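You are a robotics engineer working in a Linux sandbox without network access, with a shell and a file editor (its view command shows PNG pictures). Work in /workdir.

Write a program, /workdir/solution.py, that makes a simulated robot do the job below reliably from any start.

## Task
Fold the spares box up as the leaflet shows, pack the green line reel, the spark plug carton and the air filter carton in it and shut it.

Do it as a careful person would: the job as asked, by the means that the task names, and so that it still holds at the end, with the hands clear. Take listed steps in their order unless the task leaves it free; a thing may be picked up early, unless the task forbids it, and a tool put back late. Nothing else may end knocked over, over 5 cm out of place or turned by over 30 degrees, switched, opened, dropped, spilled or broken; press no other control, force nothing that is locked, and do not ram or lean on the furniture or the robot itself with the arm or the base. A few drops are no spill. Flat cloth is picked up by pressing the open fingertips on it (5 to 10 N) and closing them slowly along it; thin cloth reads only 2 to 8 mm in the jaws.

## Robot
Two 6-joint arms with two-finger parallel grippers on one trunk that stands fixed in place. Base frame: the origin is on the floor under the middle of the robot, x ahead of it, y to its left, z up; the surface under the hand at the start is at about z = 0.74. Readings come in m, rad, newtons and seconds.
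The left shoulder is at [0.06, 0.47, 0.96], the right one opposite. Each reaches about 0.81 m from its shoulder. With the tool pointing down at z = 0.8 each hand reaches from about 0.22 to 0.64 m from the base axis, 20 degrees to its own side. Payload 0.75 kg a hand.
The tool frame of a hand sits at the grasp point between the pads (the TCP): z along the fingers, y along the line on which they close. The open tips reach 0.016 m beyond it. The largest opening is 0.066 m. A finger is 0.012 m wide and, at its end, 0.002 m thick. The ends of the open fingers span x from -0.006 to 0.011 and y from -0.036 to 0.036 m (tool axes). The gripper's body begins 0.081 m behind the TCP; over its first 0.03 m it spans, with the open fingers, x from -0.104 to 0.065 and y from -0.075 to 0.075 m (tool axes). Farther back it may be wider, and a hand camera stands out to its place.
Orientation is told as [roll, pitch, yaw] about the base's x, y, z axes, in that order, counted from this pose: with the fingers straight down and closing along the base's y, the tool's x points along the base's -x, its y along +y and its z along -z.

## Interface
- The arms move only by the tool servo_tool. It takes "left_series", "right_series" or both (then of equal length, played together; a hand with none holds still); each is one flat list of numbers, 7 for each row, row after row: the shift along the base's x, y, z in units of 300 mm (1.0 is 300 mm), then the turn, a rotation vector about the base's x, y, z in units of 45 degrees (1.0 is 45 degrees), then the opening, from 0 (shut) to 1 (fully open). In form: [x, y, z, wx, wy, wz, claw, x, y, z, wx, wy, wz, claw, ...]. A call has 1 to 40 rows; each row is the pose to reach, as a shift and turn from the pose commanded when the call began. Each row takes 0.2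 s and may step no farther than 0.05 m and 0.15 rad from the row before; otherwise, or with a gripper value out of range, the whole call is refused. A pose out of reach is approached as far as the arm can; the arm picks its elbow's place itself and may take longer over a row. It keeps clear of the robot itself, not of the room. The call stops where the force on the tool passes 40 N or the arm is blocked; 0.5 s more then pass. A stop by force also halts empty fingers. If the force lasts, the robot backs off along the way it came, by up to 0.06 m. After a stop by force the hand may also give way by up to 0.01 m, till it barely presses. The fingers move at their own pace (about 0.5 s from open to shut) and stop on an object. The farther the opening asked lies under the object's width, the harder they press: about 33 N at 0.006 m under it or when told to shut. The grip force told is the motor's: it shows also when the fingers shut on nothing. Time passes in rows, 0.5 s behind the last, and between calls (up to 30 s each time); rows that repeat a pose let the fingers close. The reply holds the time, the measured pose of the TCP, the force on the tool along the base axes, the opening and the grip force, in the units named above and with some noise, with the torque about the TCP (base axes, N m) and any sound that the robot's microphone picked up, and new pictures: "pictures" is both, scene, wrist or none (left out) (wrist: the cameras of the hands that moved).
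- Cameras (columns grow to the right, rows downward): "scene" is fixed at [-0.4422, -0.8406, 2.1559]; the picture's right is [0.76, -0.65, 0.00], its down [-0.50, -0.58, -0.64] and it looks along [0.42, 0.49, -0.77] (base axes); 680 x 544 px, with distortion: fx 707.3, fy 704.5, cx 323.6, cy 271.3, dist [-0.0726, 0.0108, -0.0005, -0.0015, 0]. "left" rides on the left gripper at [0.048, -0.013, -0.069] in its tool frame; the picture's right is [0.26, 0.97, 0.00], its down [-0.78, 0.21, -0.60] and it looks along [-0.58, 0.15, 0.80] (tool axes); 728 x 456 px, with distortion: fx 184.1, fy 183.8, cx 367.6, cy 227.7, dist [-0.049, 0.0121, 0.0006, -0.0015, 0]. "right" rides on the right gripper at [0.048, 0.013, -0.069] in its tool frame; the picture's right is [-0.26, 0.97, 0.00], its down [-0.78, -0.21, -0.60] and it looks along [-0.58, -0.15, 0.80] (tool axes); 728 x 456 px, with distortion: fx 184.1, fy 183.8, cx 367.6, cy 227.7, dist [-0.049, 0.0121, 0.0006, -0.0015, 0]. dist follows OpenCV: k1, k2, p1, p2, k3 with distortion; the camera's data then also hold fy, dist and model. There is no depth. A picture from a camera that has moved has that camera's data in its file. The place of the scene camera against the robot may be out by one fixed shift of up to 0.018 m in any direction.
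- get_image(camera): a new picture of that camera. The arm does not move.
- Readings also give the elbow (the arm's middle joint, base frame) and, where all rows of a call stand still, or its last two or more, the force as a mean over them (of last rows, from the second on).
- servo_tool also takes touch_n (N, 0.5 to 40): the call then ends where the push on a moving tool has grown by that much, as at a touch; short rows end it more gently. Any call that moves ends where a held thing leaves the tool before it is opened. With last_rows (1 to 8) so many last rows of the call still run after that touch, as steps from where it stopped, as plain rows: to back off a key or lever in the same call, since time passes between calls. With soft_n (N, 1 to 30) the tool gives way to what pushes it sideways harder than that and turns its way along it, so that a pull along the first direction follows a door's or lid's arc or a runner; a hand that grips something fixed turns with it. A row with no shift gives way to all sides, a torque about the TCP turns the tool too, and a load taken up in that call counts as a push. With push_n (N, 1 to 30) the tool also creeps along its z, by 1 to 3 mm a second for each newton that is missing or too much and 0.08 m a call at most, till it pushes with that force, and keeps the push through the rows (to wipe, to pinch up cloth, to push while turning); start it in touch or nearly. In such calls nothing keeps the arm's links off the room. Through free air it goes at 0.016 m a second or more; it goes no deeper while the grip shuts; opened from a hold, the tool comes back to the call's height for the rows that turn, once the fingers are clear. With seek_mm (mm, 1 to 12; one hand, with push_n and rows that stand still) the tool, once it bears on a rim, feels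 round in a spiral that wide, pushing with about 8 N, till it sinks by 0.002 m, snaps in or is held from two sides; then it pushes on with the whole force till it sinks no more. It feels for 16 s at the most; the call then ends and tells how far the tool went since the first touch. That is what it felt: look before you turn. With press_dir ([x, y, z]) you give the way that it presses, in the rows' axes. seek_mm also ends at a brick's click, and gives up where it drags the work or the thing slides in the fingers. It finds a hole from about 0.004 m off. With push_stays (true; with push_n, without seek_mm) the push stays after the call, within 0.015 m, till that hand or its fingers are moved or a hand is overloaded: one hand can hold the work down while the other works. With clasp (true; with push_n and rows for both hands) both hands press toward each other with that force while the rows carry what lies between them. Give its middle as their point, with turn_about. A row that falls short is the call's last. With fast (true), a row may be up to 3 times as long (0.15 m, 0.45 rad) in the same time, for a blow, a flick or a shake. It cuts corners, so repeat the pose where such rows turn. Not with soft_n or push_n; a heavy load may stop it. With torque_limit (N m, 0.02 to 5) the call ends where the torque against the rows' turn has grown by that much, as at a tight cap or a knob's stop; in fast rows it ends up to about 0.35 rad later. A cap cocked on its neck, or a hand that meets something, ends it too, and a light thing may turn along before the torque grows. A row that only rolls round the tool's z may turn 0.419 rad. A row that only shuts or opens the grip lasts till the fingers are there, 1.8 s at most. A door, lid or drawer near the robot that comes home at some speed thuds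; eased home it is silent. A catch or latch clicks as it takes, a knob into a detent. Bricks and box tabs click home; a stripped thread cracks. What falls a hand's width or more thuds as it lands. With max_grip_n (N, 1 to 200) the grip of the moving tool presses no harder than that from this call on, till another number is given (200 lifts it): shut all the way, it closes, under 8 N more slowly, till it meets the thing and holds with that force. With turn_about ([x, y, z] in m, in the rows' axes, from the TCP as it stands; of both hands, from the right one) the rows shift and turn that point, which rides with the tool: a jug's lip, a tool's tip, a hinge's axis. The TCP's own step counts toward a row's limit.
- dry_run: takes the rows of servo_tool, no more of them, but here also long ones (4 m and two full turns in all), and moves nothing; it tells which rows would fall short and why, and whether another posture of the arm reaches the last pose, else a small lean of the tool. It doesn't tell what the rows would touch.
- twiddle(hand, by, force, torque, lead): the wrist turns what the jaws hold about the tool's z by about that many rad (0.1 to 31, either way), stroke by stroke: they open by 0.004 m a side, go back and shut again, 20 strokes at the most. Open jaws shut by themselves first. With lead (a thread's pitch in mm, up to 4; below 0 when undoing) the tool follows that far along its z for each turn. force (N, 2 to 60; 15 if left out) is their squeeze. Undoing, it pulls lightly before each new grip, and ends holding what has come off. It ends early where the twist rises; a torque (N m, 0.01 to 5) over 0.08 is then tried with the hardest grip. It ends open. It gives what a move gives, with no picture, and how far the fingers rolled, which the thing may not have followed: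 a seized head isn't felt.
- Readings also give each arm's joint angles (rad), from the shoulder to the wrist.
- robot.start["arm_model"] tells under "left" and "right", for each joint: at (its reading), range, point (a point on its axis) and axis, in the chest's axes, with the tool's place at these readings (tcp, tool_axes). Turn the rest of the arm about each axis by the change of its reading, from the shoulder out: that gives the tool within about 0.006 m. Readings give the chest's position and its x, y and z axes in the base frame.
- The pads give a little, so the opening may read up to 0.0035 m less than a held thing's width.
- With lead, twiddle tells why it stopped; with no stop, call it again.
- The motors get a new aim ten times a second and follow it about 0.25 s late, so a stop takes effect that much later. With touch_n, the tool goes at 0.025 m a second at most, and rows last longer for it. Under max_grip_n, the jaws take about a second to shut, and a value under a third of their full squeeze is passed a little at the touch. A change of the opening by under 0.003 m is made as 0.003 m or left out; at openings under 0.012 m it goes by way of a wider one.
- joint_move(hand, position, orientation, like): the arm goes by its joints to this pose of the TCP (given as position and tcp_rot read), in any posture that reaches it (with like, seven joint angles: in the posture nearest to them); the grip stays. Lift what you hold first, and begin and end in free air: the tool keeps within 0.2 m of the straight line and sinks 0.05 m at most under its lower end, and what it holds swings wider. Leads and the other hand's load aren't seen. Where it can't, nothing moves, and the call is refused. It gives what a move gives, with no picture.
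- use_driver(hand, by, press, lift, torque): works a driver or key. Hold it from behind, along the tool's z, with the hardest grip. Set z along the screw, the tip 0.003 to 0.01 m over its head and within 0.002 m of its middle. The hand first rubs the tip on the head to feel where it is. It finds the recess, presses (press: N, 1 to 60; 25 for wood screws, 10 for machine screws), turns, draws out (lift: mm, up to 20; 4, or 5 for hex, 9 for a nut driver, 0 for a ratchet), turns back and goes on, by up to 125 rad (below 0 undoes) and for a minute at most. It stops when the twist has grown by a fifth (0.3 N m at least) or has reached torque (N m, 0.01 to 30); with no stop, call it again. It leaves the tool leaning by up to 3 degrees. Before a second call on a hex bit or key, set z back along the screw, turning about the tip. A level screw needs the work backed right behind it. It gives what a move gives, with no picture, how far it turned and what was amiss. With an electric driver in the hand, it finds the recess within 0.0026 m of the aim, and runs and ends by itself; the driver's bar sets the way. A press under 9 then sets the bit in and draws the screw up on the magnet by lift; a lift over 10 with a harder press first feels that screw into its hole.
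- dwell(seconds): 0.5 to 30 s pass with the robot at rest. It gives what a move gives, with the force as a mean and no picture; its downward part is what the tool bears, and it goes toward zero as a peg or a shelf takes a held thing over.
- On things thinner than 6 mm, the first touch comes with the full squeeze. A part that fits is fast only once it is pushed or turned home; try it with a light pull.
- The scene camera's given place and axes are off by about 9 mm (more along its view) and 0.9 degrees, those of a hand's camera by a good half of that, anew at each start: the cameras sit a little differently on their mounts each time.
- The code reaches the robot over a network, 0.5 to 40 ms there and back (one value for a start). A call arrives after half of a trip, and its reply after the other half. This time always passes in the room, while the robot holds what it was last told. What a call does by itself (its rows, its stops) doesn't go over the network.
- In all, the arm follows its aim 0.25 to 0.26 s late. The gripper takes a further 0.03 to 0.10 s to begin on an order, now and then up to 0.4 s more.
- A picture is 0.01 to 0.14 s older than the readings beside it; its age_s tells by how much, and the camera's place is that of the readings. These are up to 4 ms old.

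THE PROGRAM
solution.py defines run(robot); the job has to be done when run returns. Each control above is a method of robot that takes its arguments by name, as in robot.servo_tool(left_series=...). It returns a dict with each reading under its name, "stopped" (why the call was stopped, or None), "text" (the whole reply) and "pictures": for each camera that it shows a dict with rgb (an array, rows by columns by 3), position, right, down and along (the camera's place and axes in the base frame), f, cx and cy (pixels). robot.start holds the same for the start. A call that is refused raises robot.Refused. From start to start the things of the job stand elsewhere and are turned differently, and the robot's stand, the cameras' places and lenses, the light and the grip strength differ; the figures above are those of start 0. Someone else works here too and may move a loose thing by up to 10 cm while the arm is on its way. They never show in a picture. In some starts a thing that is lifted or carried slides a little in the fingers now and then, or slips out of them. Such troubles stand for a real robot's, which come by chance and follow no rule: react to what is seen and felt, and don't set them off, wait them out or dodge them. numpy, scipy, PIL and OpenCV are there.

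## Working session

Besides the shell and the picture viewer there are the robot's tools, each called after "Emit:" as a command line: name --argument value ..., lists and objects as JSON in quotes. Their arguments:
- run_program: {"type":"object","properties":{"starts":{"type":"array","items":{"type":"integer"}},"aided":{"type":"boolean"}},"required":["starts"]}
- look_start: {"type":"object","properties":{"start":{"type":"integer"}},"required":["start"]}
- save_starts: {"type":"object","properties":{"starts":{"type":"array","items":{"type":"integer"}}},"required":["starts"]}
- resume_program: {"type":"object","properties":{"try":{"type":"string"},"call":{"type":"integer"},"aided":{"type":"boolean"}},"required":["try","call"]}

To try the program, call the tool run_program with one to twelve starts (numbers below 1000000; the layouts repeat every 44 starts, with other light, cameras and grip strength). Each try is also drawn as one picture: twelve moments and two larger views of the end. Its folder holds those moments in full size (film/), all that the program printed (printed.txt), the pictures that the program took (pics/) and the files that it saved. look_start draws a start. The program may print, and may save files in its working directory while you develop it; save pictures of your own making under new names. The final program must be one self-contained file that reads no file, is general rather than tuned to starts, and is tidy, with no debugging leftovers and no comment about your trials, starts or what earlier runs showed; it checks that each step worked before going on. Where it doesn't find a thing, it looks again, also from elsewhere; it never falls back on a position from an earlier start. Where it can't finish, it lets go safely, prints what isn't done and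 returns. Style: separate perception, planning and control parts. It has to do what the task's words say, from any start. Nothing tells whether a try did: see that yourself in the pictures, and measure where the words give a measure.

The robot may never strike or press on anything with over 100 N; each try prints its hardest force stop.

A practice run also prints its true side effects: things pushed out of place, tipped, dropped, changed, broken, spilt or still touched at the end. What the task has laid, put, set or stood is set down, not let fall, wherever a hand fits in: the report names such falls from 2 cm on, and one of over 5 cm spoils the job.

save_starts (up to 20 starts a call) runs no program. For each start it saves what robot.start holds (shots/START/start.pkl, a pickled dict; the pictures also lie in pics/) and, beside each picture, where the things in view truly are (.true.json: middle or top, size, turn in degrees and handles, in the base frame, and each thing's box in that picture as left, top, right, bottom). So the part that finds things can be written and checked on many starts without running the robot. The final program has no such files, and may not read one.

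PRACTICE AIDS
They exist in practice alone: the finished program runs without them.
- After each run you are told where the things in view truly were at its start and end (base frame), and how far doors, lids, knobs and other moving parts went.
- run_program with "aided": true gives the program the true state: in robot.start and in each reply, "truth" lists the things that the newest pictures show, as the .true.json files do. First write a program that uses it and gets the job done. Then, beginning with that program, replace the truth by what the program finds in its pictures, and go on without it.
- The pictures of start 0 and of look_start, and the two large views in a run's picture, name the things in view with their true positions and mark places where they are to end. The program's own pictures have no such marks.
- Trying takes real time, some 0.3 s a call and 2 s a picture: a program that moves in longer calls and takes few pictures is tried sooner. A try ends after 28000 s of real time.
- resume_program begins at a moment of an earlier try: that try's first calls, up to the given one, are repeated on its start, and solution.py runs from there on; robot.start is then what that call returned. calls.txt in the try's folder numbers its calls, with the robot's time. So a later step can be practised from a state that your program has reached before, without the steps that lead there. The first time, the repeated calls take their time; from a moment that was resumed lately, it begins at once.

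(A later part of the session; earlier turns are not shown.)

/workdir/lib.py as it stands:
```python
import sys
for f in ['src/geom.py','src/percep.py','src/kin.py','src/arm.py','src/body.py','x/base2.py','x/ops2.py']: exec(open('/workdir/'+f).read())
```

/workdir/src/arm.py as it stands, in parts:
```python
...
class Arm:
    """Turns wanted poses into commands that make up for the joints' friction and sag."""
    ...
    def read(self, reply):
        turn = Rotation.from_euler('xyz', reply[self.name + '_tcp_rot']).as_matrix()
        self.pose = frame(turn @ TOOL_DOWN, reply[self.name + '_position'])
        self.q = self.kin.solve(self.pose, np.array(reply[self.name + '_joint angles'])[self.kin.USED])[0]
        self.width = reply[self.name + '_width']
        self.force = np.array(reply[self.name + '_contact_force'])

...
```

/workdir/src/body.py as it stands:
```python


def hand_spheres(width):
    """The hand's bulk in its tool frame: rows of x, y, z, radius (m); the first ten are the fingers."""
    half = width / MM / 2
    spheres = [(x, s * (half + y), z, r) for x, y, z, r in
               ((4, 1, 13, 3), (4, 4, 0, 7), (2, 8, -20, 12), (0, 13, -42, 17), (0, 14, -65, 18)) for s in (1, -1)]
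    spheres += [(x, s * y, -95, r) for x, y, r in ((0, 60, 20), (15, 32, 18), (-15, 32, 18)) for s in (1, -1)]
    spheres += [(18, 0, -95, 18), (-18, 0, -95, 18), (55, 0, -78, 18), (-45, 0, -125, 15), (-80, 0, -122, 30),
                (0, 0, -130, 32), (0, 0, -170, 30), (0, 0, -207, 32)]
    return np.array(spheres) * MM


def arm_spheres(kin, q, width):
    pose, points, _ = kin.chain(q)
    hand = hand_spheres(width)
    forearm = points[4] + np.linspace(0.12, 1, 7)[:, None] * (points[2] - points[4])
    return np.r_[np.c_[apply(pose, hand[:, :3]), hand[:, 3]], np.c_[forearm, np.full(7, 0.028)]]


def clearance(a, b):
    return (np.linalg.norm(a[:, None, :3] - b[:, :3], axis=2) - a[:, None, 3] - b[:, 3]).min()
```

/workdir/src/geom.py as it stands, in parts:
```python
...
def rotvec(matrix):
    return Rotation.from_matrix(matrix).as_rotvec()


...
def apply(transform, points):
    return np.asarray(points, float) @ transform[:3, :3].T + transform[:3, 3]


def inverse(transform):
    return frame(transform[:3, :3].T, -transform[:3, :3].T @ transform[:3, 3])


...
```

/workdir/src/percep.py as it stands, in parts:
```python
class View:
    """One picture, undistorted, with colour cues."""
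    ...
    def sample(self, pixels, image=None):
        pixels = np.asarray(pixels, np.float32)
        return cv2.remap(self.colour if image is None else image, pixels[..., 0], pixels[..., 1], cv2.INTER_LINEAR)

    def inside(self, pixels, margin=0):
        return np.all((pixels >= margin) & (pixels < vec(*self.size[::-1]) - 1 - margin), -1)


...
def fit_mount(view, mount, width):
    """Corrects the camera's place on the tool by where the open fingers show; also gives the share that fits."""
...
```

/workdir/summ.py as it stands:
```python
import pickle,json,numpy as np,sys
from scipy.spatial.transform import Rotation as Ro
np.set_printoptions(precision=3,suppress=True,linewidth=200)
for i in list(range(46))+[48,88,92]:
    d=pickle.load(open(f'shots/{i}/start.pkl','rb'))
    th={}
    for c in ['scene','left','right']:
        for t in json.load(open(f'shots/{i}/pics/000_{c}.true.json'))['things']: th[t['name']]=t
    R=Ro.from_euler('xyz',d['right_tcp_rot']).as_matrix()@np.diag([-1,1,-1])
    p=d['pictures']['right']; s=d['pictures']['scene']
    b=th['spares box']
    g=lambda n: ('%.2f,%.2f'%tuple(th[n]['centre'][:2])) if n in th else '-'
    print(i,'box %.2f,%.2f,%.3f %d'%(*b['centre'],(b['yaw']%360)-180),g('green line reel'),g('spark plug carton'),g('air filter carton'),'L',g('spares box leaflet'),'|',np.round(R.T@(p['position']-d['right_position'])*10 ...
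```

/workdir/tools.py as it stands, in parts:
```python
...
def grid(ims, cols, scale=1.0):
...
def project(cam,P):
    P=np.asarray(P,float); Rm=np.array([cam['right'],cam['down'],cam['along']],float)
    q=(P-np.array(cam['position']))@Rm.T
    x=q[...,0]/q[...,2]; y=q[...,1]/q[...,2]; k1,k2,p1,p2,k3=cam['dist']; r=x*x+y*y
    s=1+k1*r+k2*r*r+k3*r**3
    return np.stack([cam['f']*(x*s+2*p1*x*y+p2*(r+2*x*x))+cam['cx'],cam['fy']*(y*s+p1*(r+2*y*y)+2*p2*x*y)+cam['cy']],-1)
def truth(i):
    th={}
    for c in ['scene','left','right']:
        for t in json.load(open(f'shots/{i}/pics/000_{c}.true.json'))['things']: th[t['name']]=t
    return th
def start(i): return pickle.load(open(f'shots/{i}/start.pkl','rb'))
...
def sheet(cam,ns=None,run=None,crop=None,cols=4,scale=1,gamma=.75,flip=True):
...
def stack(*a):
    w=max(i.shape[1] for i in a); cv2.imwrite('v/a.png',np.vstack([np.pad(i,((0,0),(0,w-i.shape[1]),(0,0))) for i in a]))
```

View /workdir/start0/pics/000_scene.png

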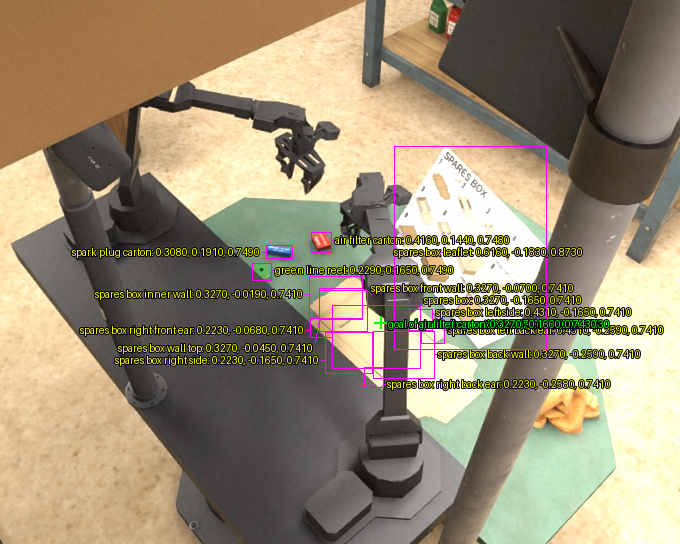

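```bash
cd /workdir; python3 -c "
import tools,json
t=tools.truth(8)
for k,v in t.items(): print(json.dumps({a:b for a,b in v.items() if a not in('box',)})[:420])
s=tools.start(8); print([k for k in s]); print(s['pictures']['left'].keys())
"; cat runs/064_start8/printed.txt | tail -30; ls runs/064_start8; tail -5 runs/064_start8/calls.txt | cut -c1-300
```

```text
{"name": "spares box", "centre": [0.425, -0.163, 0.741], "size": [0.163, 0.143, 0.003], "yaw": -169.0, "tilt": 0, "foot_top_z": [0.74, 0.743]}
{"name": "green line reel", "centre": [0.348, 0.196, 0.749], "size": [0.048, 0.048, 0.018], "yaw": -109.0, "tilt": 0, "foot_top_z": [0.74, 0.758]}
{"name": "spares box inside", "top": [0.425, -0.165, 0.743], "size": [0.136, 0.106], "yaw": -169.0}
{"name": "spark plug carton", "centre": [0.446, 0.175, 0.749], "size": [0.066, 0.019, 0.019], "yaw": -116.0, "tilt": 0, "foot_top_z": [0.74, 0.759]}
{"name": "air filter carton", "centre": [0.539, 0.202, 0.748], "size": [0.05, 0.038, 0.017], "yaw": -74.0, "tilt": 0, "foot_top_z": [0.74, 0.757]}
{"name": "spares box inner wall", "centre": [0.397, -0.02, 0.741], "handles": [[0.394, -0.007, 0.741]], "moves": "turns", "axis": [0.98, 0.19, 0.0], "pivot": [0.401, -0.042, 0.741], "now": 0.0, "shut_open": [90.0, 0.0]}
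{"name": "spares box right side", "centre": [0.323, -0.183, 0.741], "moves": "turns", "axis": [-0.19, 0.98, 0.0], "pivot": [0.345, -0.179, 0.741], "now": 0.0, "shut_open": [90.0, 0.0]}
{"name": "spares box right front ear", "centre": [0.304, -0.088, 0.741], "handles": [[0.304, -0.066, 0.741]], "moves": "turns", "axis": [0.98, 0.19, 0.0], "pivot": [0.309, -0.116, 0.741], "now": -0.0, "shut_open": [90.0, 0.0]}
{"name": "spares box wall top", "centre": [0.402, -0.045, 0.741], "moves": "turns", "axis": [0.98, 0.19, 0.0], "pivot": [0.403, -0.049, 0.741], "now": -0.0, "shut_open": [90.0, 0.0]}
{"name": "spares box front wall", "centre": [0.407, -0.071, 0.741], "moves": "turns", "axis": [0.98, 0.19, 0.0], "pivot": [0.411, -0.093, 0.741], "now": -0.0, "shut_open": [90.0, 0.0]}
{"name": "spares box right back ear", "centre": [0.341, -0.275, 0.741], "handles": [[0.349, -0.293, 0.741]], "moves": "turns", "axis": [-0.98, -0.19, 0.0], "pivot": [0.335, -0.25, 0.741], "now": 0.0, "shut_open": [90.0, 0.0]}
{"name": "spares box left front ear", "centre": [0.509, -0.048, 0.741], "handles": [[0.495, -0.028, 0.741]], "moves": "turns", "axis": [0.98, 0.19, 0.0], "pivot": [0.515, -0.076, 0.741], "now": -0.0, "shut_open": [90.0, 0.0]}
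{"name": "spares box back wall", "centre": [0.443, -0.256, 0.741], "moves": "turns", "axis": [-0.98, -0.19, 0.0], "pivot": [0.439, -0.234, 0.741], "now": -0.0, "shut_open": [90.0, 0.0]}
{"name": "spares box left side", "centre": [0.527, -0.143, 0.741], "moves": "turns", "axis": [0.19, -0.98, 0.0], "pivot": [0.505, -0.148, 0.741], "now": 0.0, "shut_open": [90.0, 0.0]}
{"name": "spares box right lid wing", "centre": [0.369, -0.364, 0.741], "handles": [[0.359, -0.376, 0.741]], "moves": "turns", "axis": [-0.19, 0.98, 0.0], "pivot": [0.385, -0.358, 0.741], "now": 0.0, "shut_open": [90.0, 0.0]}
{"name": "spares box left back ear", "centre": [0.545, -0.235, 0.741], "handles": [[0.54, -0.256, 0.741]], "moves": "turns", "axis": [-0.98, -0.19, 0.0], "pivot": [0.541, -0.21, 0.741], "now": 0.0, "shut_open": [90.0, 0.0]}
['stopped', 'text', 't', 'left_position', 'left_tcp_rot', 'left_contact_force', 'left_ft_torque', 'left_width', 'left_grasp_force', 'left_joint angles', 'left_elbow', 'right_position', 'right_tcp_rot', 'right_contact_force', 'right_ft_torque', 'right_width', 'right_grasp_force', 'right_joint angles', 'right_elbow', 'chest position', 'chest axes', 'pictures', 'arm_model']
dict_keys(['position', 'right', 'down', 'along', 'f', 'cx', 'cy', 'fy', 'dist', 'model', 'age_s', 'rgb'])
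resumed 623.1 623.1
8  l tips [ 2.5 73.3 39.4] [ 2.6 63.5 52.1] err [ 2.5  0.9 -0.6] F [-2.8  3.4  1.9]
13  r tips [  0.6 -58.1  77.9]  err [ 2.8 -2.8 -0.4] F [-4.1 -4.1  1. ]
   14  box [0.371, 0.052, 0.741] -179.0 0 back=82 front=89 front ear-=90 lid=49
15  r tips [  1.4 -35.6  68.2]  err [ 3.5 -3.2 -0.2] F [-3.6 -5.5  1.8]
   16  box [0.372, 0.051, 0.741] -179.0 0 back=91 lid=64
17  l tips [ 1.9 73.  37.9] [ 2.  59.3 45.8] err [ 1.   3.  -2.4] F [ 0.4  1.4 -3. ]
   17 in box [0.371, 0.053, 0.741] -179.0 0 flap=98
18  r tips [  0.8 -31.3  62.2]  err [ 6.5 -1.5  7.1] F [-2.9 -6.4  6.6]
   19 N3 box [0.371, 0.054, 0.741] -178.0 0 lid=73 flap=106
20  r tips [  1.7 -29.3  57.9]  err [10.1  1.9 17.7] F [-3.5 -8.9 15.8]
   21 N8 box [0.373, 0.055, 0.741] -178.0 0 lid=79 flap=107
   22 left off box [0.371, 0.054, 0.741] -178.0 0 lid=92
   24 down box [0.371, 0.054, 0.741] -178.0 0 
26  l tips [-5.2 54.9 43.5]  err [ 1.  -3.2  8.2] F [-2.5  1.5 14.3]
   26 press box [0.371, 0.055, 0.741] -178.0 0 
   29 right off box [0.371, 0.055, 0.741] -179.0 0 back=90 back ear-=92 lid=93
   32 left off box [0.369, 0.06, 0.741] -178.0 0 back=72 back ear-=89 lid=60 flap=85
   33 end box [0.369, 0.065, 0.741] -178.0 0 back=68
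calls.txt
data.pkl
film
film.png
log.pkl
pics
printed.txt
snaps.pkl
solution.py
487 657.8 s servo_tool
488 658.5 s joint_move
489 658.5 s get_image
490 669.0 s dwell
491 669.0 s get_image
```

```bash
cd /workdir; python3 summ.py | cut -c1-220; cat t8.py; ls v
```

```text
0 box 0.33,-0.17,0.741 0 0.23,0.17 0.31,0.19 0.42,0.14 L 0.62,-0.18 | [ 48.  12. -69.] f184 (456, 728) sc [-0.4 -0.8  2.2] 707 Ly0.18 Ry-0.10 -0.47 0.9599
1 box 0.39,-0.22,0.741 -18 0.29,0.06 0.41,0.10 0.50,0.07 L 0.64,-0.23 | [ 48.  14. -70.] f184 (456, 728) sc [-0.  -0.1  1.7] 681 Ly0.13 Ry-0.20 -0.47 0.9601
2 box 0.46,-0.16,0.741 13 0.35,0.19 0.46,0.20 0.53,0.20 L - | [ 47.  13. -70.] f184 (456, 728) sc [0.1 0.9 1.6] 707 Ly0.12 Ry-0.09 -0.47 0.9601
3 box 0.39,-0.12,0.741 -14 0.26,0.18 0.36,0.14 0.45,0.20 L - | [ 47.  12. -68.] f184 (456, 728) sc [ 0.2 -0.7  1.5] 570 Ly0.15 Ry-0.11 -0.47 0.96
4 box 0.34,-0.10,0.741 13 0.26,0.16 0.34,0.19 0.42,0.15 L - | [ 49.  13. -70.] f184 (456, 728) sc [ 0.1 -1.   1.6] 707 Ly0.14 Ry-0.10 -0.47 0.9599
5 box 0.39,-0.16,0.741 -13 0.27,0.21 0.40,0.19 0.47,0.13 L - | [ 48.  13. -69.] f184 (456, 728) sc [-0.4 -0.8  1.6] 707 Ly0.12 Ry-0.18 -0.47 0.9602
6 box 0.39,-0.12,0.741 -20 0.28,0.15 0.36,0.17 0.49,0.15 L - | [ 48.  14. -69.] f184 (456, 728) sc [-0.4  0.5  1.6] 707 Ly0.14 Ry-0.15 -0.47 0.96
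7 box 0.44,-0.12,0.741 -10 0.31,0.16 0.46,0.10 0.52,0.15 L - | [ 48.  12. -70.] f184 (456, 728) sc [0.  0.4 1.5] 618 Ly0.20 Ry-0.11 -0.47 0.96
8 box 0.42,-0.16,0.741 11 0.35,0.20 0.45,0.17 0.54,0.20 L - | [ 48.  12. -69.] f184 (456, 728) sc [ 0.3 -0.8  1.4] 584 Ly0.17 Ry-0.14 -0.47 0.9598
9 box 0.37,-0.20,0.741 4 0.29,0.11 0.37,0.15 0.46,0.12 L - | [ 48.  12. -70.] f184 (456, 728) sc [-0.1  0.3  1.5] 707 Ly0.08 Ry-0.24 -0.47 0.96
10 box 0.33,-0.23,0.741 -8 0.24,0.12 0.33,0.11 0.40,0.08 L 0.60,-0.23 | [ 48.  13. -69.] f184 (456, 728) sc [-0.2  0.3  1.5] 625 Ly0.08 Ry-0.18 -0.47 0.96
11 box 0.33,-0.07,0.741 -10 0.23,0.14 0.34,0.21 0.44,0.18 L - | [ 48.  12. -69.] f184 (456, 728) sc [-0.5 -0.7  1.6] 707 Ly0.18 Ry-0.08 -0.47 0.96
12 box 0.41,-0.18,0.741 7 0.31,0.11 0.40,0.14 0.46,0.08 L - | [ 47.  12. -69.] f184 (456, 728) sc [-0.2  0.7  1.6] 707 Ly0.19 Ry-0.20 -0.47 0.9599
13 box 0.38,-0.20,0.741 -13 0.28,0.15 0.37,0.10 0.46,0.10 L 0.64,-0.17 | [ 47.  12. -70.] f184 (456, 728) sc [-0.1  0.3  1.5] 658 Ly0.15 Ry-0.19 -0.47 0.9598
14 box 0.48,-0.18,0.741 11 0.39,0.09 0.50,0.06 0.59,0.06 L - | [ 48.  13. -69.] f184 (456, 728) sc [0.  0.7 1.8] 575 Ly0.77 Ry-0.16 -0.47 0.9598
15 box 0.49,-0.14,0.741 -4 0.36,0.17 0.50,0.16 0.57,0.15 L - | [ 49.  13. -69.] f184 (456, 728) sc [ 0.4 -0.8  1.4] 557 Ly0.21 Ry-0.12 -0.47 0.96
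16 box 0.37,-0.25,0.741 14 0.31,0.04 0.39,0.03 0.46,0.04 L - | [ 47.  14. -70.] f184 (456, 728) sc [ 0.3 -0.9  1.4] 596 Ly0.09 Ry-0.22 -0.47 0.96
17 box 0.49,-0.26,0.741 4 0.36,0.05 0.46,0.11 0.59,0.07 L - | [ 48.  13. -69.] f184 (456, 728) sc [ 0.3 -1.2  1.6] 707 Ly0.06 Ry-0.34 -0.47 0.96
18 box 0.38,-0.14,0.741 10 0.29,0.16 0.36,0.17 0.48,0.14 L - | [ 49.  13. -70.] f184 (456, 728) sc [ 0.1 -1.   1.6] 707 Ly0.13 Ry-0.11 -0.47 0.9601
19 box 0.38,-0.13,0.741 12 0.26,0.17 0.41,0.17 0.47,0.20 L - | [ 47.  12. -69.] f184 (456, 728) sc [ 0.1 -0.8  1.4] 707 Ly0.22 Ry-0.11 -0.47 0.9599
20 box 0.39,-0.23,0.741 -22 0.30,0.05 0.36,0.06 0.44,0.07 L - | [ 47.  13. -69.] f184 (456, 728) sc [ 0.3 -0.8  1.5] 560 Ly0.04 Ry-0.23 -0.47 0.96
21 box 0.40,-0.12,0.741 6 0.28,0.14 0.39,0.14 0.48,0.14 L - | [ 49.  12. -70.] f184 (456, 728) sc [ 0.2 -0.7  1.4] 601 Ly0.15 Ry-0.08 -0.47 0.9601
22 box 0.35,-0.21,0.741 1 0.26,0.12 0.36,0.16 0.43,0.14 L 0.62,-0.20 | [ 49.  13. -69.] f184 (456, 728) sc [-0.3  0.8  2.1] 707 Ly0.14 Ry-0.20 -0.47 0.9601
23 box 0.50,-0.16,0.741 -13 0.39,0.13 0.47,0.15 0.58,0.12 L - | [ 47.  13. -69.] f184 (456, 728) sc [ 0.4 -0.6  1.6] 532 Ly0.11 Ry-0.15 -0.47 0.9601
24 box 0.43,-0.12,0.741 -28 0.37,0.13 0.46,0.14 0.53,0.10 L - | [ 48.  12. -69.] f184 (456, 728) sc [ 0.4 -0.8  1.4] 599 Ly0.12 Ry-0.14 -0.47 0.9599
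25 box 0.46,-0.14,0.741 3 0.32,0.10 0.41,0.12 0.53,0.11 L - | [ 48.  13. -70.] f184 (456, 728) sc [-0.4 -0.8  1.6] 707 Ly0.15 Ry-0.13 -0.47 0.96
26 box 0.39,-0.19,0.741 178 0.31,0.16 0.38,0.15 0.45,0.16 L - | [ 47.  14. -70.] f184 (456, 728) sc [ 0.1 -1.1  1.5] 707 Ly0.10 Ry-0.13 -0.47 0.9599
27 box 0.40,-0.08,0.741 -14 0.31,0.16 0.36,0.16 0.48,0.16 L - | [ 48.  12. -69.] f184 (456, 728) sc [-0.6 -1.1  1.7] 707 Ly0.21 Ry-0.10 -0.47 0.9599
28 box 0.41,-0.16,0.741 -12 0.27,0.16 0.37,0.20 0.46,0.16 L - | [ 48.  13. -69.] f184 (456, 728) sc [-0.2  0.3  1.5] 707 Ly0.23 Ry-0.11 -0.47 0.9599
29 box 0.32,-0.15,0.741 11 0.26,0.12 0.33,0.11 0.44,0.08 L 0.61,-0.23 | [ 48.  12. -69.] f184 (456, 728) sc [-1.  -1.2  2.1] 707 Ly0.09 Ry-0.22 -0.47 0.96
30 box 0.35,-0.16,0.741 9 0.22,0.15 0.34,0.19 0.44,0.19 L 0.60,-0.16 | [ 47.  12. -69.] f184 (456, 728) sc [-0.2  0.3  1.5] 707 Ly0.25 Ry-0.13 -0.47 0.96
31 box 0.45,-0.17,0.741 -4 0.34,0.14 0.46,0.12 0.54,0.11 L - | [ 47.  13. -70.] f184 (456, 728) sc [-0.   0.4  1.4] 680 Ly0.20 Ry-0.11 -0.47 0.9601
32 box 0.39,-0.20,0.741 -17 0.27,0.10 0.39,0.10 0.46,0.04 L - | [ 48.  12. -69.] f184 (456, 728) sc [-0.1  0.2  1.5] 700 Ly0.09 Ry-0.25 -0.47 0.9599
33 box 0.39,-0.28,0.741 -166 0.27,0.04 0.35,0.08 0.49,0.05 L - | [ 47.  13. -70.] f184 (456, 728) sc [ 0.1 -0.8  1.5] 691 Ly0.01 Ry-0.32 -0.47 0.96
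34 box 0.35,-0.17,0.741 -7 0.24,0.09 0.33,0.12 0.43,0.13 L 0.60,-0.24 | [ 47.  13. -69.] f184 (456, 728) sc [-0.3  0.5  1.7] 707 Ly0.15 Ry-0.12 -0.47 0.9599
35 box 0.50,-0.17,0.741 7 0.36,0.16 0.51,0.17 0.57,0.14 L - | [ 47.  12. -69.] f184 (456, 728) sc [ 0.3 -0.7  1.6] 559 Ly0.14 Ry-0.13 -0.47 0.9601
36 box 0.45,-0.13,0.741 -21 0.32,0.11 0.45,0.12 0.51,0.09 L - | [ 47.  12. -69.] f184 (456, 728) sc [ 0.  -0.7  1.3] 574 Ly0.14 Ry-0.13 -0.47 0.96
37 box 0.46,-0.14,0.741 1 0.34,0.12 0.46,0.10 0.53,0.15 L - | [ 47.  13. -70.] f184 (456, 728) sc [-0.1  0.4  1.3] 707 Ly0.14 Ry-0.14 -0.47 0.9598
38 box 0.44,-0.17,0.741 -10 0.34,0.12 0.42,0.12 0.50,0.14 L - | [ 48.  12. -69.] f184 (456, 728) sc [-0.  -0.8  1.8] 707 Ly0.12 Ry-0.18 -0.47 0.9602
39 box 0.38,-0.15,0.741 -17 0.26,0.14 0.40,0.09 0.48,0.14 L - | [ 48.  13. -69.] f184 (456, 728) sc [-0.3  0.7  2.1] 707 Ly0.22 Ry-0.11 -0.47 0.96
40 box 0.41,-0.24,0.741 10 0.33,0.08 0.45,0.08 0.52,0.04 L - | [ 47.  13. -69.] f184 (456, 728) sc [-0.3 -1.   1.6] 707 Ly0.09 Ry-0.29 -0.47 0.96
41 box 0.33,-0.12,0.741 -6 0.23,0.11 0.30,0.10 0.44,0.15 L 0.59,-0.16 | [ 48.  12. -69.] f184 (456, 728) sc [-0.1  0.5  1.3] 707 Ly0.21 Ry-0.14 -0.47 0.96
42 box 0.39,-0.08,0.741 -18 0.31,0.14 0.39,0.15 0.46,0.19 L - | [ 48.  12. -69.] f184 (456, 728) sc [0.  0.4 1.5] 673 Ly0.22 Ry-0.12 -0.47 0.96
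43 box 0.38,-0.15,0.741 5 0.31,0.20 0.39,0.14 0.48,0.14 L 0.65,-0.16 | [ 48.  12. -69.] f184 (456, 728) sc [-0.2  0.3  1.4] 683 Ly0.28 Ry-0.14 -0.47 0.9601
44 box 0.33,-0.17,0.741 0 0.23,0.17 0.31,0.19 0.42,0.14 L 0.62,-0.18 | [ 48.  12. -70.] f184 (456, 728) sc [-0.   0.4  1.6] 588 Ly0.24 Ry-0.13 -0.47 0.96
45 box 0.39,-0.22,0.741 -18 0.29,0.06 0.41,0.10 0.50,0.07 L - | [ 48.  12. -70.] f184 (456, 728) sc [-0.2 -0.9  1.6] 707 Ly0.12 Ry-0.16 -0.47 0.96
48 box 0.34,-0.10,0.741 13 0.26,0.16 0.34,0.19 0.42,0.15 L - | [ 49.  13. -69.] f184 (456, 728) sc [-0.3  0.4  1.3] 707 Ly0.18 Ry-0.13 -0.47 0.9599
88 box 0.33,-0.17,0.741 0 0.23,0.17 0.31,0.19 0.42,0.14 L 0.62,-0.18 | [ 49.  13. -70.] f184 (456, 728) sc [-0.3 -0.7  1.8] 707 Ly0.15 Ry-0.10 -0.47 0.9599
92 box 0.34,-0.10,0.741 13 0.26,0.16 0.34,0.19 0.42,0.15 L - | [ 47.  13. -69.] f184 (456, 728) sc [-0.3  0.3  1.5] 707 Ly0.29 Ry-0.10 -0.47 0.96
from tools import *
import sys
ims=[]
for i in map(int,sys.argv[1:]):
    s=start(i); xs=np.arange(.72,.13,-.002); ys=np.arange(.32,-.68,-.002)
    P=np.stack([*np.meshgrid(xs,ys,indexing='ij'),np.full((len(xs),len(ys)),.741)],-1)
    out=np.zeros((*P.shape[:2],3),np.uint8)
    for c in('left','right'):
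        p=s['pictures'][c]; q=project(p,P).astype(np.float32); im=cv2.remap(p['rgb'][...,::-1],q[...,0],q[...,1],cv2.INTER_LINEAR)
        front=((P-np.array(p['position']))@np.array(p['along'])>.03)
        m=(im.max(-1)>70)&front&((out.max(-1)<70)|(P[...,1]<.0))
        out[m]=im[m]
    for x in(.2,.3,.4,.5,.6): cv2.line(out,(0,int((.72-x)/.002)),(500,int((.72-x)/.002)),(255,0,0),1) if x in(.2,.5) else None
    cv2.line(out,(160,0),(160,300),(255,0,0),1); cv2.putText(out,str(i),(4,20),0,.7,(0,0,255),2); ims.append(out)
cv2.imwrite('v/a.png',grid(ims,4,.95))
a.png
b.png
c.png
d.png
```

```bash
cd /workdir; grep -h SOUND runs/05[23]_start8/printed.txt | head; grep -h "w [0-9]" runs/048_start8/printed.txt runs/057_start8/printed.txt| cut -c1-150 | head -8; cat > /tmp/c.py <<'E'
exec(open('/workdir/lib.py').read())
import tools
rows={k:[] for k in('table','card','reel','plug','filter')}
for i in list(range(46)):
    s=tools.start(i)
    for c in('left','right'):
        v=View(s['pictures'][c]); col=v.colour.reshape(-1,3); L=np.log(col+4); a=L[:,0]-L[:,1]; b=L[:,2]-L[:,1]; br=col.max(1)
        def med(m): return [np.median(a[m]),np.median(b[m]),np.median(br[m]),m.sum()] if m.sum()>20 else None
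        t=med((a<-.1)&(a>-.7)&(np.abs(b)<.4)&(br>60)); rows['table'].append(t)
        for k,m in(('reel',(a<-.55)&(b<-.35)&(br>50)),('plug',(b>.3)&(a<-.3)&(br>50)),('filter',(a>.6)&(b>-.5)&(br>60))):
            r=med(m)
            if r and c=='left': rows[k].append(r)
        if c=='right':
            T=tools.truth(i)['spares box']; px=v.project(apply(inverse(v.pose),np.array(T['centre'])+np.random.uniform(-.04,.04,(200,3))*[1,1,0])); px=px[v.inside(px)]; q=v.sample(px[None])[0]; q=q[q.max(1)>70]; L=np.log(q+4)
            rows['card'].append([np.median(L[:,0]-L[:,1]),np.median(L[:,2]-L[:,1]),np.median(q.max(1)),len(q)])
np.set_printoptions(precision=2)
for k,r in rows.items():
    r=np.array([x for x in r if x]); print(k,len(r)); print(np.percentile(r,[0,10,50,90,100],axis=0).T)
E
cd /workdir; PYTHONPATH=. python3 /tmp/c.py; python3 -c "
import tools,cv2
ims=[cv2.imread(f'shots/{i}/pics/000_left.png')[::-1,::-1] for i in (3,11,17,26)]
cv2.imwrite('v/a.png',tools.grid(ims,2))"
```

```text
   18 e70 w 2.1 box [0.37, 0.024, 0.741] 171.0 0 side+=82 front ear+=70 wing+=101
   19 e150 w 2.3 box [0.37, 0.025, 0.741] 172.0 0 side+=78 front ear+=145
   27 e70 w 2.1 box [0.369, 0.025, 0.741] 172.0 0 front ear-=67
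   28 e150 w 2.5 box [0.369, 0.025, 0.741] 172.0 0 front ear-=149 side-=81
   13 e168 w 3.6 box [0.375, 0.029, 0.741] 175.0 0 back ear+=160 side+=91 flap=101
   29 e168 w 2.7 box [0.374, 0.036, 0.741] 178.0 0 back ear-=160Traceback (most recent call last):
  File "/tmp/c.py", line 1, in <module>
    exec(open('/workdir/lib.py').read())
    ~~~~^^^^^^^^^^^^^^^^^^^^^^^^^^^^^^^^
  File "<string>", line 2, in <module>
  File "<string>", line 2, in <module>
ModuleNotFoundError: No module named 'cv2'
```

View /workdir/v/a.png

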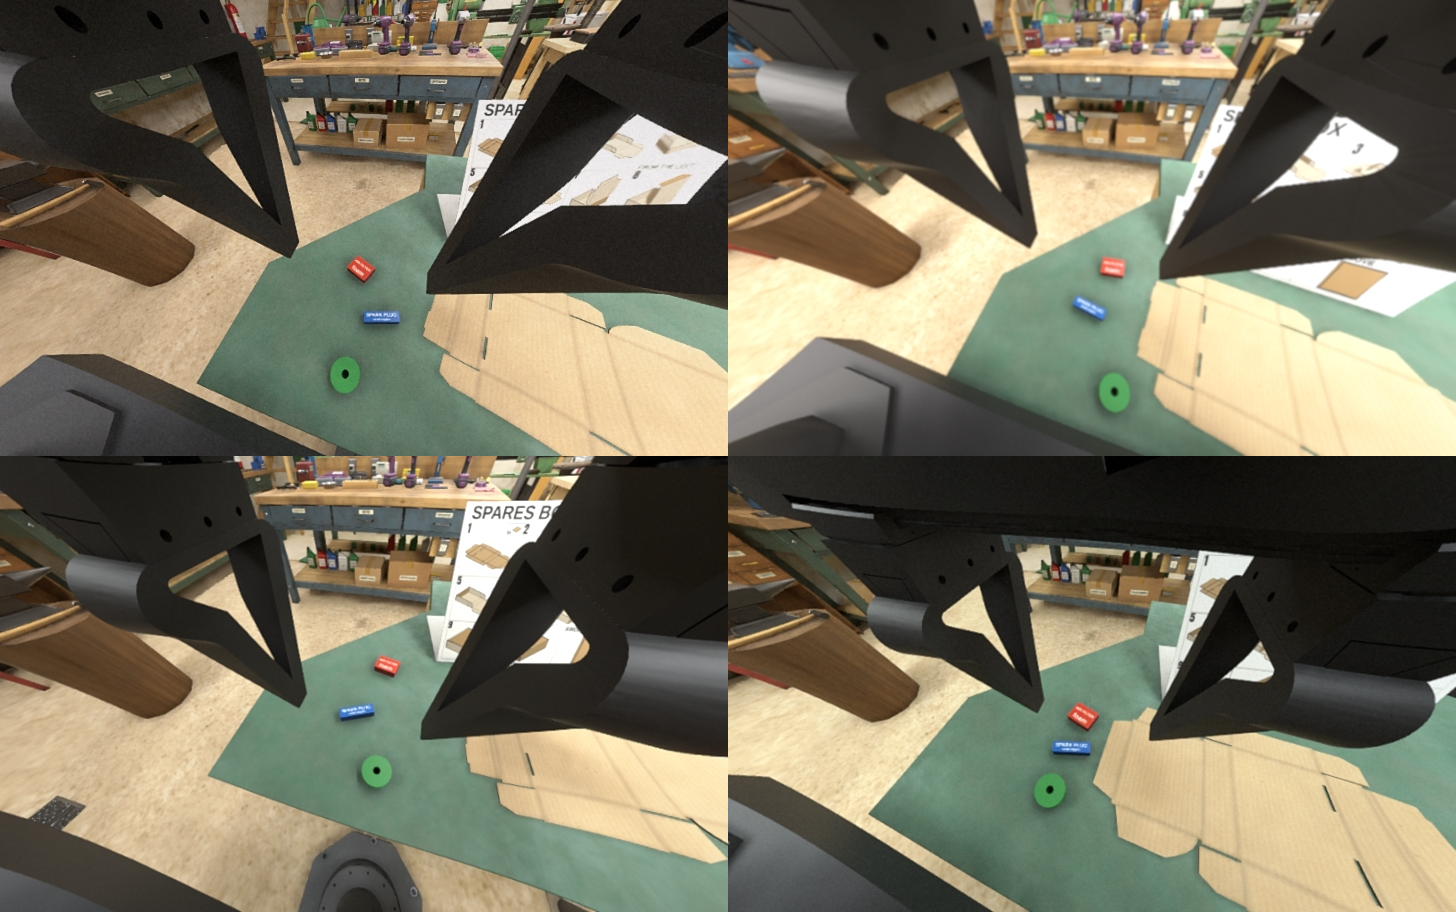

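```bash
cd /workdir; cp /tmp/c.py t16.py; python3 t16.py; cat > t17.py <<'E'
exec(open('/workdir/lib.py').read())
import tools
for i in list(range(46)):
    s=tools.start(i); o=[]
    for c in('left','right'):
        a=Arm(c,s); v=View(s['pictures'][c]); nom=inverse(a.pose)@v.pose; m,q=fit_mount(v,nom,.066); d=inverse(nom)@m
        o.append('%.2f %s %s'%(q,np.round(d[:3,3]*1000),np.round(np.degrees(rotvec(d[:3,:3])),1)))
        if q<.8: print(i,c,o[-1])
E
python3 t17.py; grep -l heard runs/053_start8/* ; python3 -c "
import pickle
for n,r in pickle.load(open('runs/053_start8/log.pkl','rb')):
    if 'click' in r.get('text',''): print(n,[k for k in r if 'left' not in k and 'right' not in k], r.get('heard'), [l for l in r['text'].split('\n') if 'click' in l])
"
```

```text
table 92
[[    -0.27     -0.24     -0.2      -0.16     -0.11]
 [    -0.23     -0.21     -0.17     -0.12      0.03]
 [    85.02    118.23    141.94    162.16    190.31]
 [  2393.    51070.1   68534.    91855.7  105300.  ]]
card 46
[[  0.     0.01   0.1    0.17   0.2 ]
 [ -0.33  -0.3   -0.26  -0.2   -0.09]
 [213.49 223.96 248.76 254.65 254.81]
 [188.   200.   200.   200.   200.  ]]
reel 41
[[  -0.71   -0.7    -0.6    -0.57   -0.56]
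 [  -0.68   -0.63   -0.56   -0.48   -0.36]
 [ 126.12  135.71  149.24  178.57  195.82]
 [  40.    146.    582.   1256.   1447.  ]]
plug 44
[[ -0.51  -0.49  -0.42  -0.36  -0.32]
 [  0.36   0.37   0.39   0.43   0.46]
 [ 59.12 106.01 158.05 210.92 227.4 ]
 [ 39.    75.5  178.   352.7  907.  ]]
filter 46
[[   0.64    0.67    0.72    0.79    0.95]
 [  -0.32   -0.29   -0.22   -0.16   -0.15]
 [  88.59   97.39  117.49  181.13  200.  ]
 [  68.    159.    441.    759.   1165.  ]]
2 right 0.71 [-6. -1.  3.] [-0.2  0.1 -1.1]
5 right 0.79 [ 2.  6. -8.] [-0.  -0.3  0.1]
10 right 0.79 [ 1. -4.  5.] [ 0.1  0.2 -0.9]
11 right 0.79 [ 0.  3. -1.] [ 0.2 -0.3  0.5]
13 right 0.71 [-3.  1.  2.] [-0.2  0.2 -1.6]
14 right 0.79 [0. 1. 2.] [ 0.  -0.1  0.1]
18 right 0.65 [3. 3. 1.] [ 0.1  0.  -0.1]
20 right 0.60 [ 1. -1. -5.] [ 0.  -0.1 -0.3]
24 right 0.69 [-1. -0. -3.] [ 0.   0.2 -1.4]
31 right 0.77 [-4. -3.  1.] [ 0.1  0.  -1.4]
37 right 0.73 [ 4. -1.  1.] [ 0.1 -0.  -0.1]
45 right 0.79 [ 6.  0. -2.] [ 0.1  0.1 -0.1]
runs/053_start8/log.pkl
26 ['stopped', 'text', 't', 'chest position', 'chest axes', 'heard', 'truth', 'pictures'] click, click ['heard: click, click']grep: runs/053_start8/film: Is a directory
grep: runs/053_start8/pics: Is a directory
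```

```bash
cd /workdir; python3 -c "
import tools,cv2,pickle
for r in ('048','057','064'):
    L=pickle.load(open('runs/%s_start8/log.pkl'%r,'rb')); print(r,[(n,''.join(c[0] for c in x['pictures'])) for n,x in L])
a=tools.sheet('left',[15,20,22],run='runs/048_start8',cols=3,scale=.7,gamma=1)
b=tools.sheet('right',[14,18,30],run='runs/057_start8',cols=3,scale=.7,gamma=1)
c=tools.sheet('left',[3,32],run='runs/064_start8',cols=3,scale=.7,gamma=1)
tools.stack(a,b,c)
" 2>&1 | tail -8
```

```text
048 [(3, 'l'), (8, 'r'), (13, 'l'), (18, 'l'), (19, 'l'), (20, 'l'), (22, 'l'), (27, 'l'), (28, 'l'), (29, 'l'), (30, 's')]
057 [(3, 'l'), (8, 'r'), (13, 'r'), (14, 'r'), (19, 'l'), (24, 'r'), (29, 'r'), (30, 'r'), (34, 'l'), (39, 'r'), (44, 'r'), (45, 'r'), (47, 'r'), (48, 'r'), (49, 'r'), (50, 'r'), (51, 'r'), (52, 'r'), (53, 'r'), (54, 's')]
064 [(4, 'l'), (14, 'l'), (16, 'l'), (17, 'l'), (19, 'l'), (21, 'l'), (22, 'l'), (24, 'l'), (26, 'l'), (29, 'r'), (32, 'l'), (33, 's')]
```

```bash
cd /workdir; python3 -c "
import tools,cv2,pickle
a=tools.sheet('left',[13,20,22],run='runs/048_start8',cols=3,scale=.7,gamma=1)
b=tools.sheet('right',[14,30,39],run='runs/057_start8',cols=3,scale=.7,gamma=1)
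c=tools.sheet('left',[4,24,32],run='runs/064_start8',cols=3,scale=.7,gamma=1)
tools.stack(a,b,c)
" 2>&1 | tail -8
```

```text
(no output)
```

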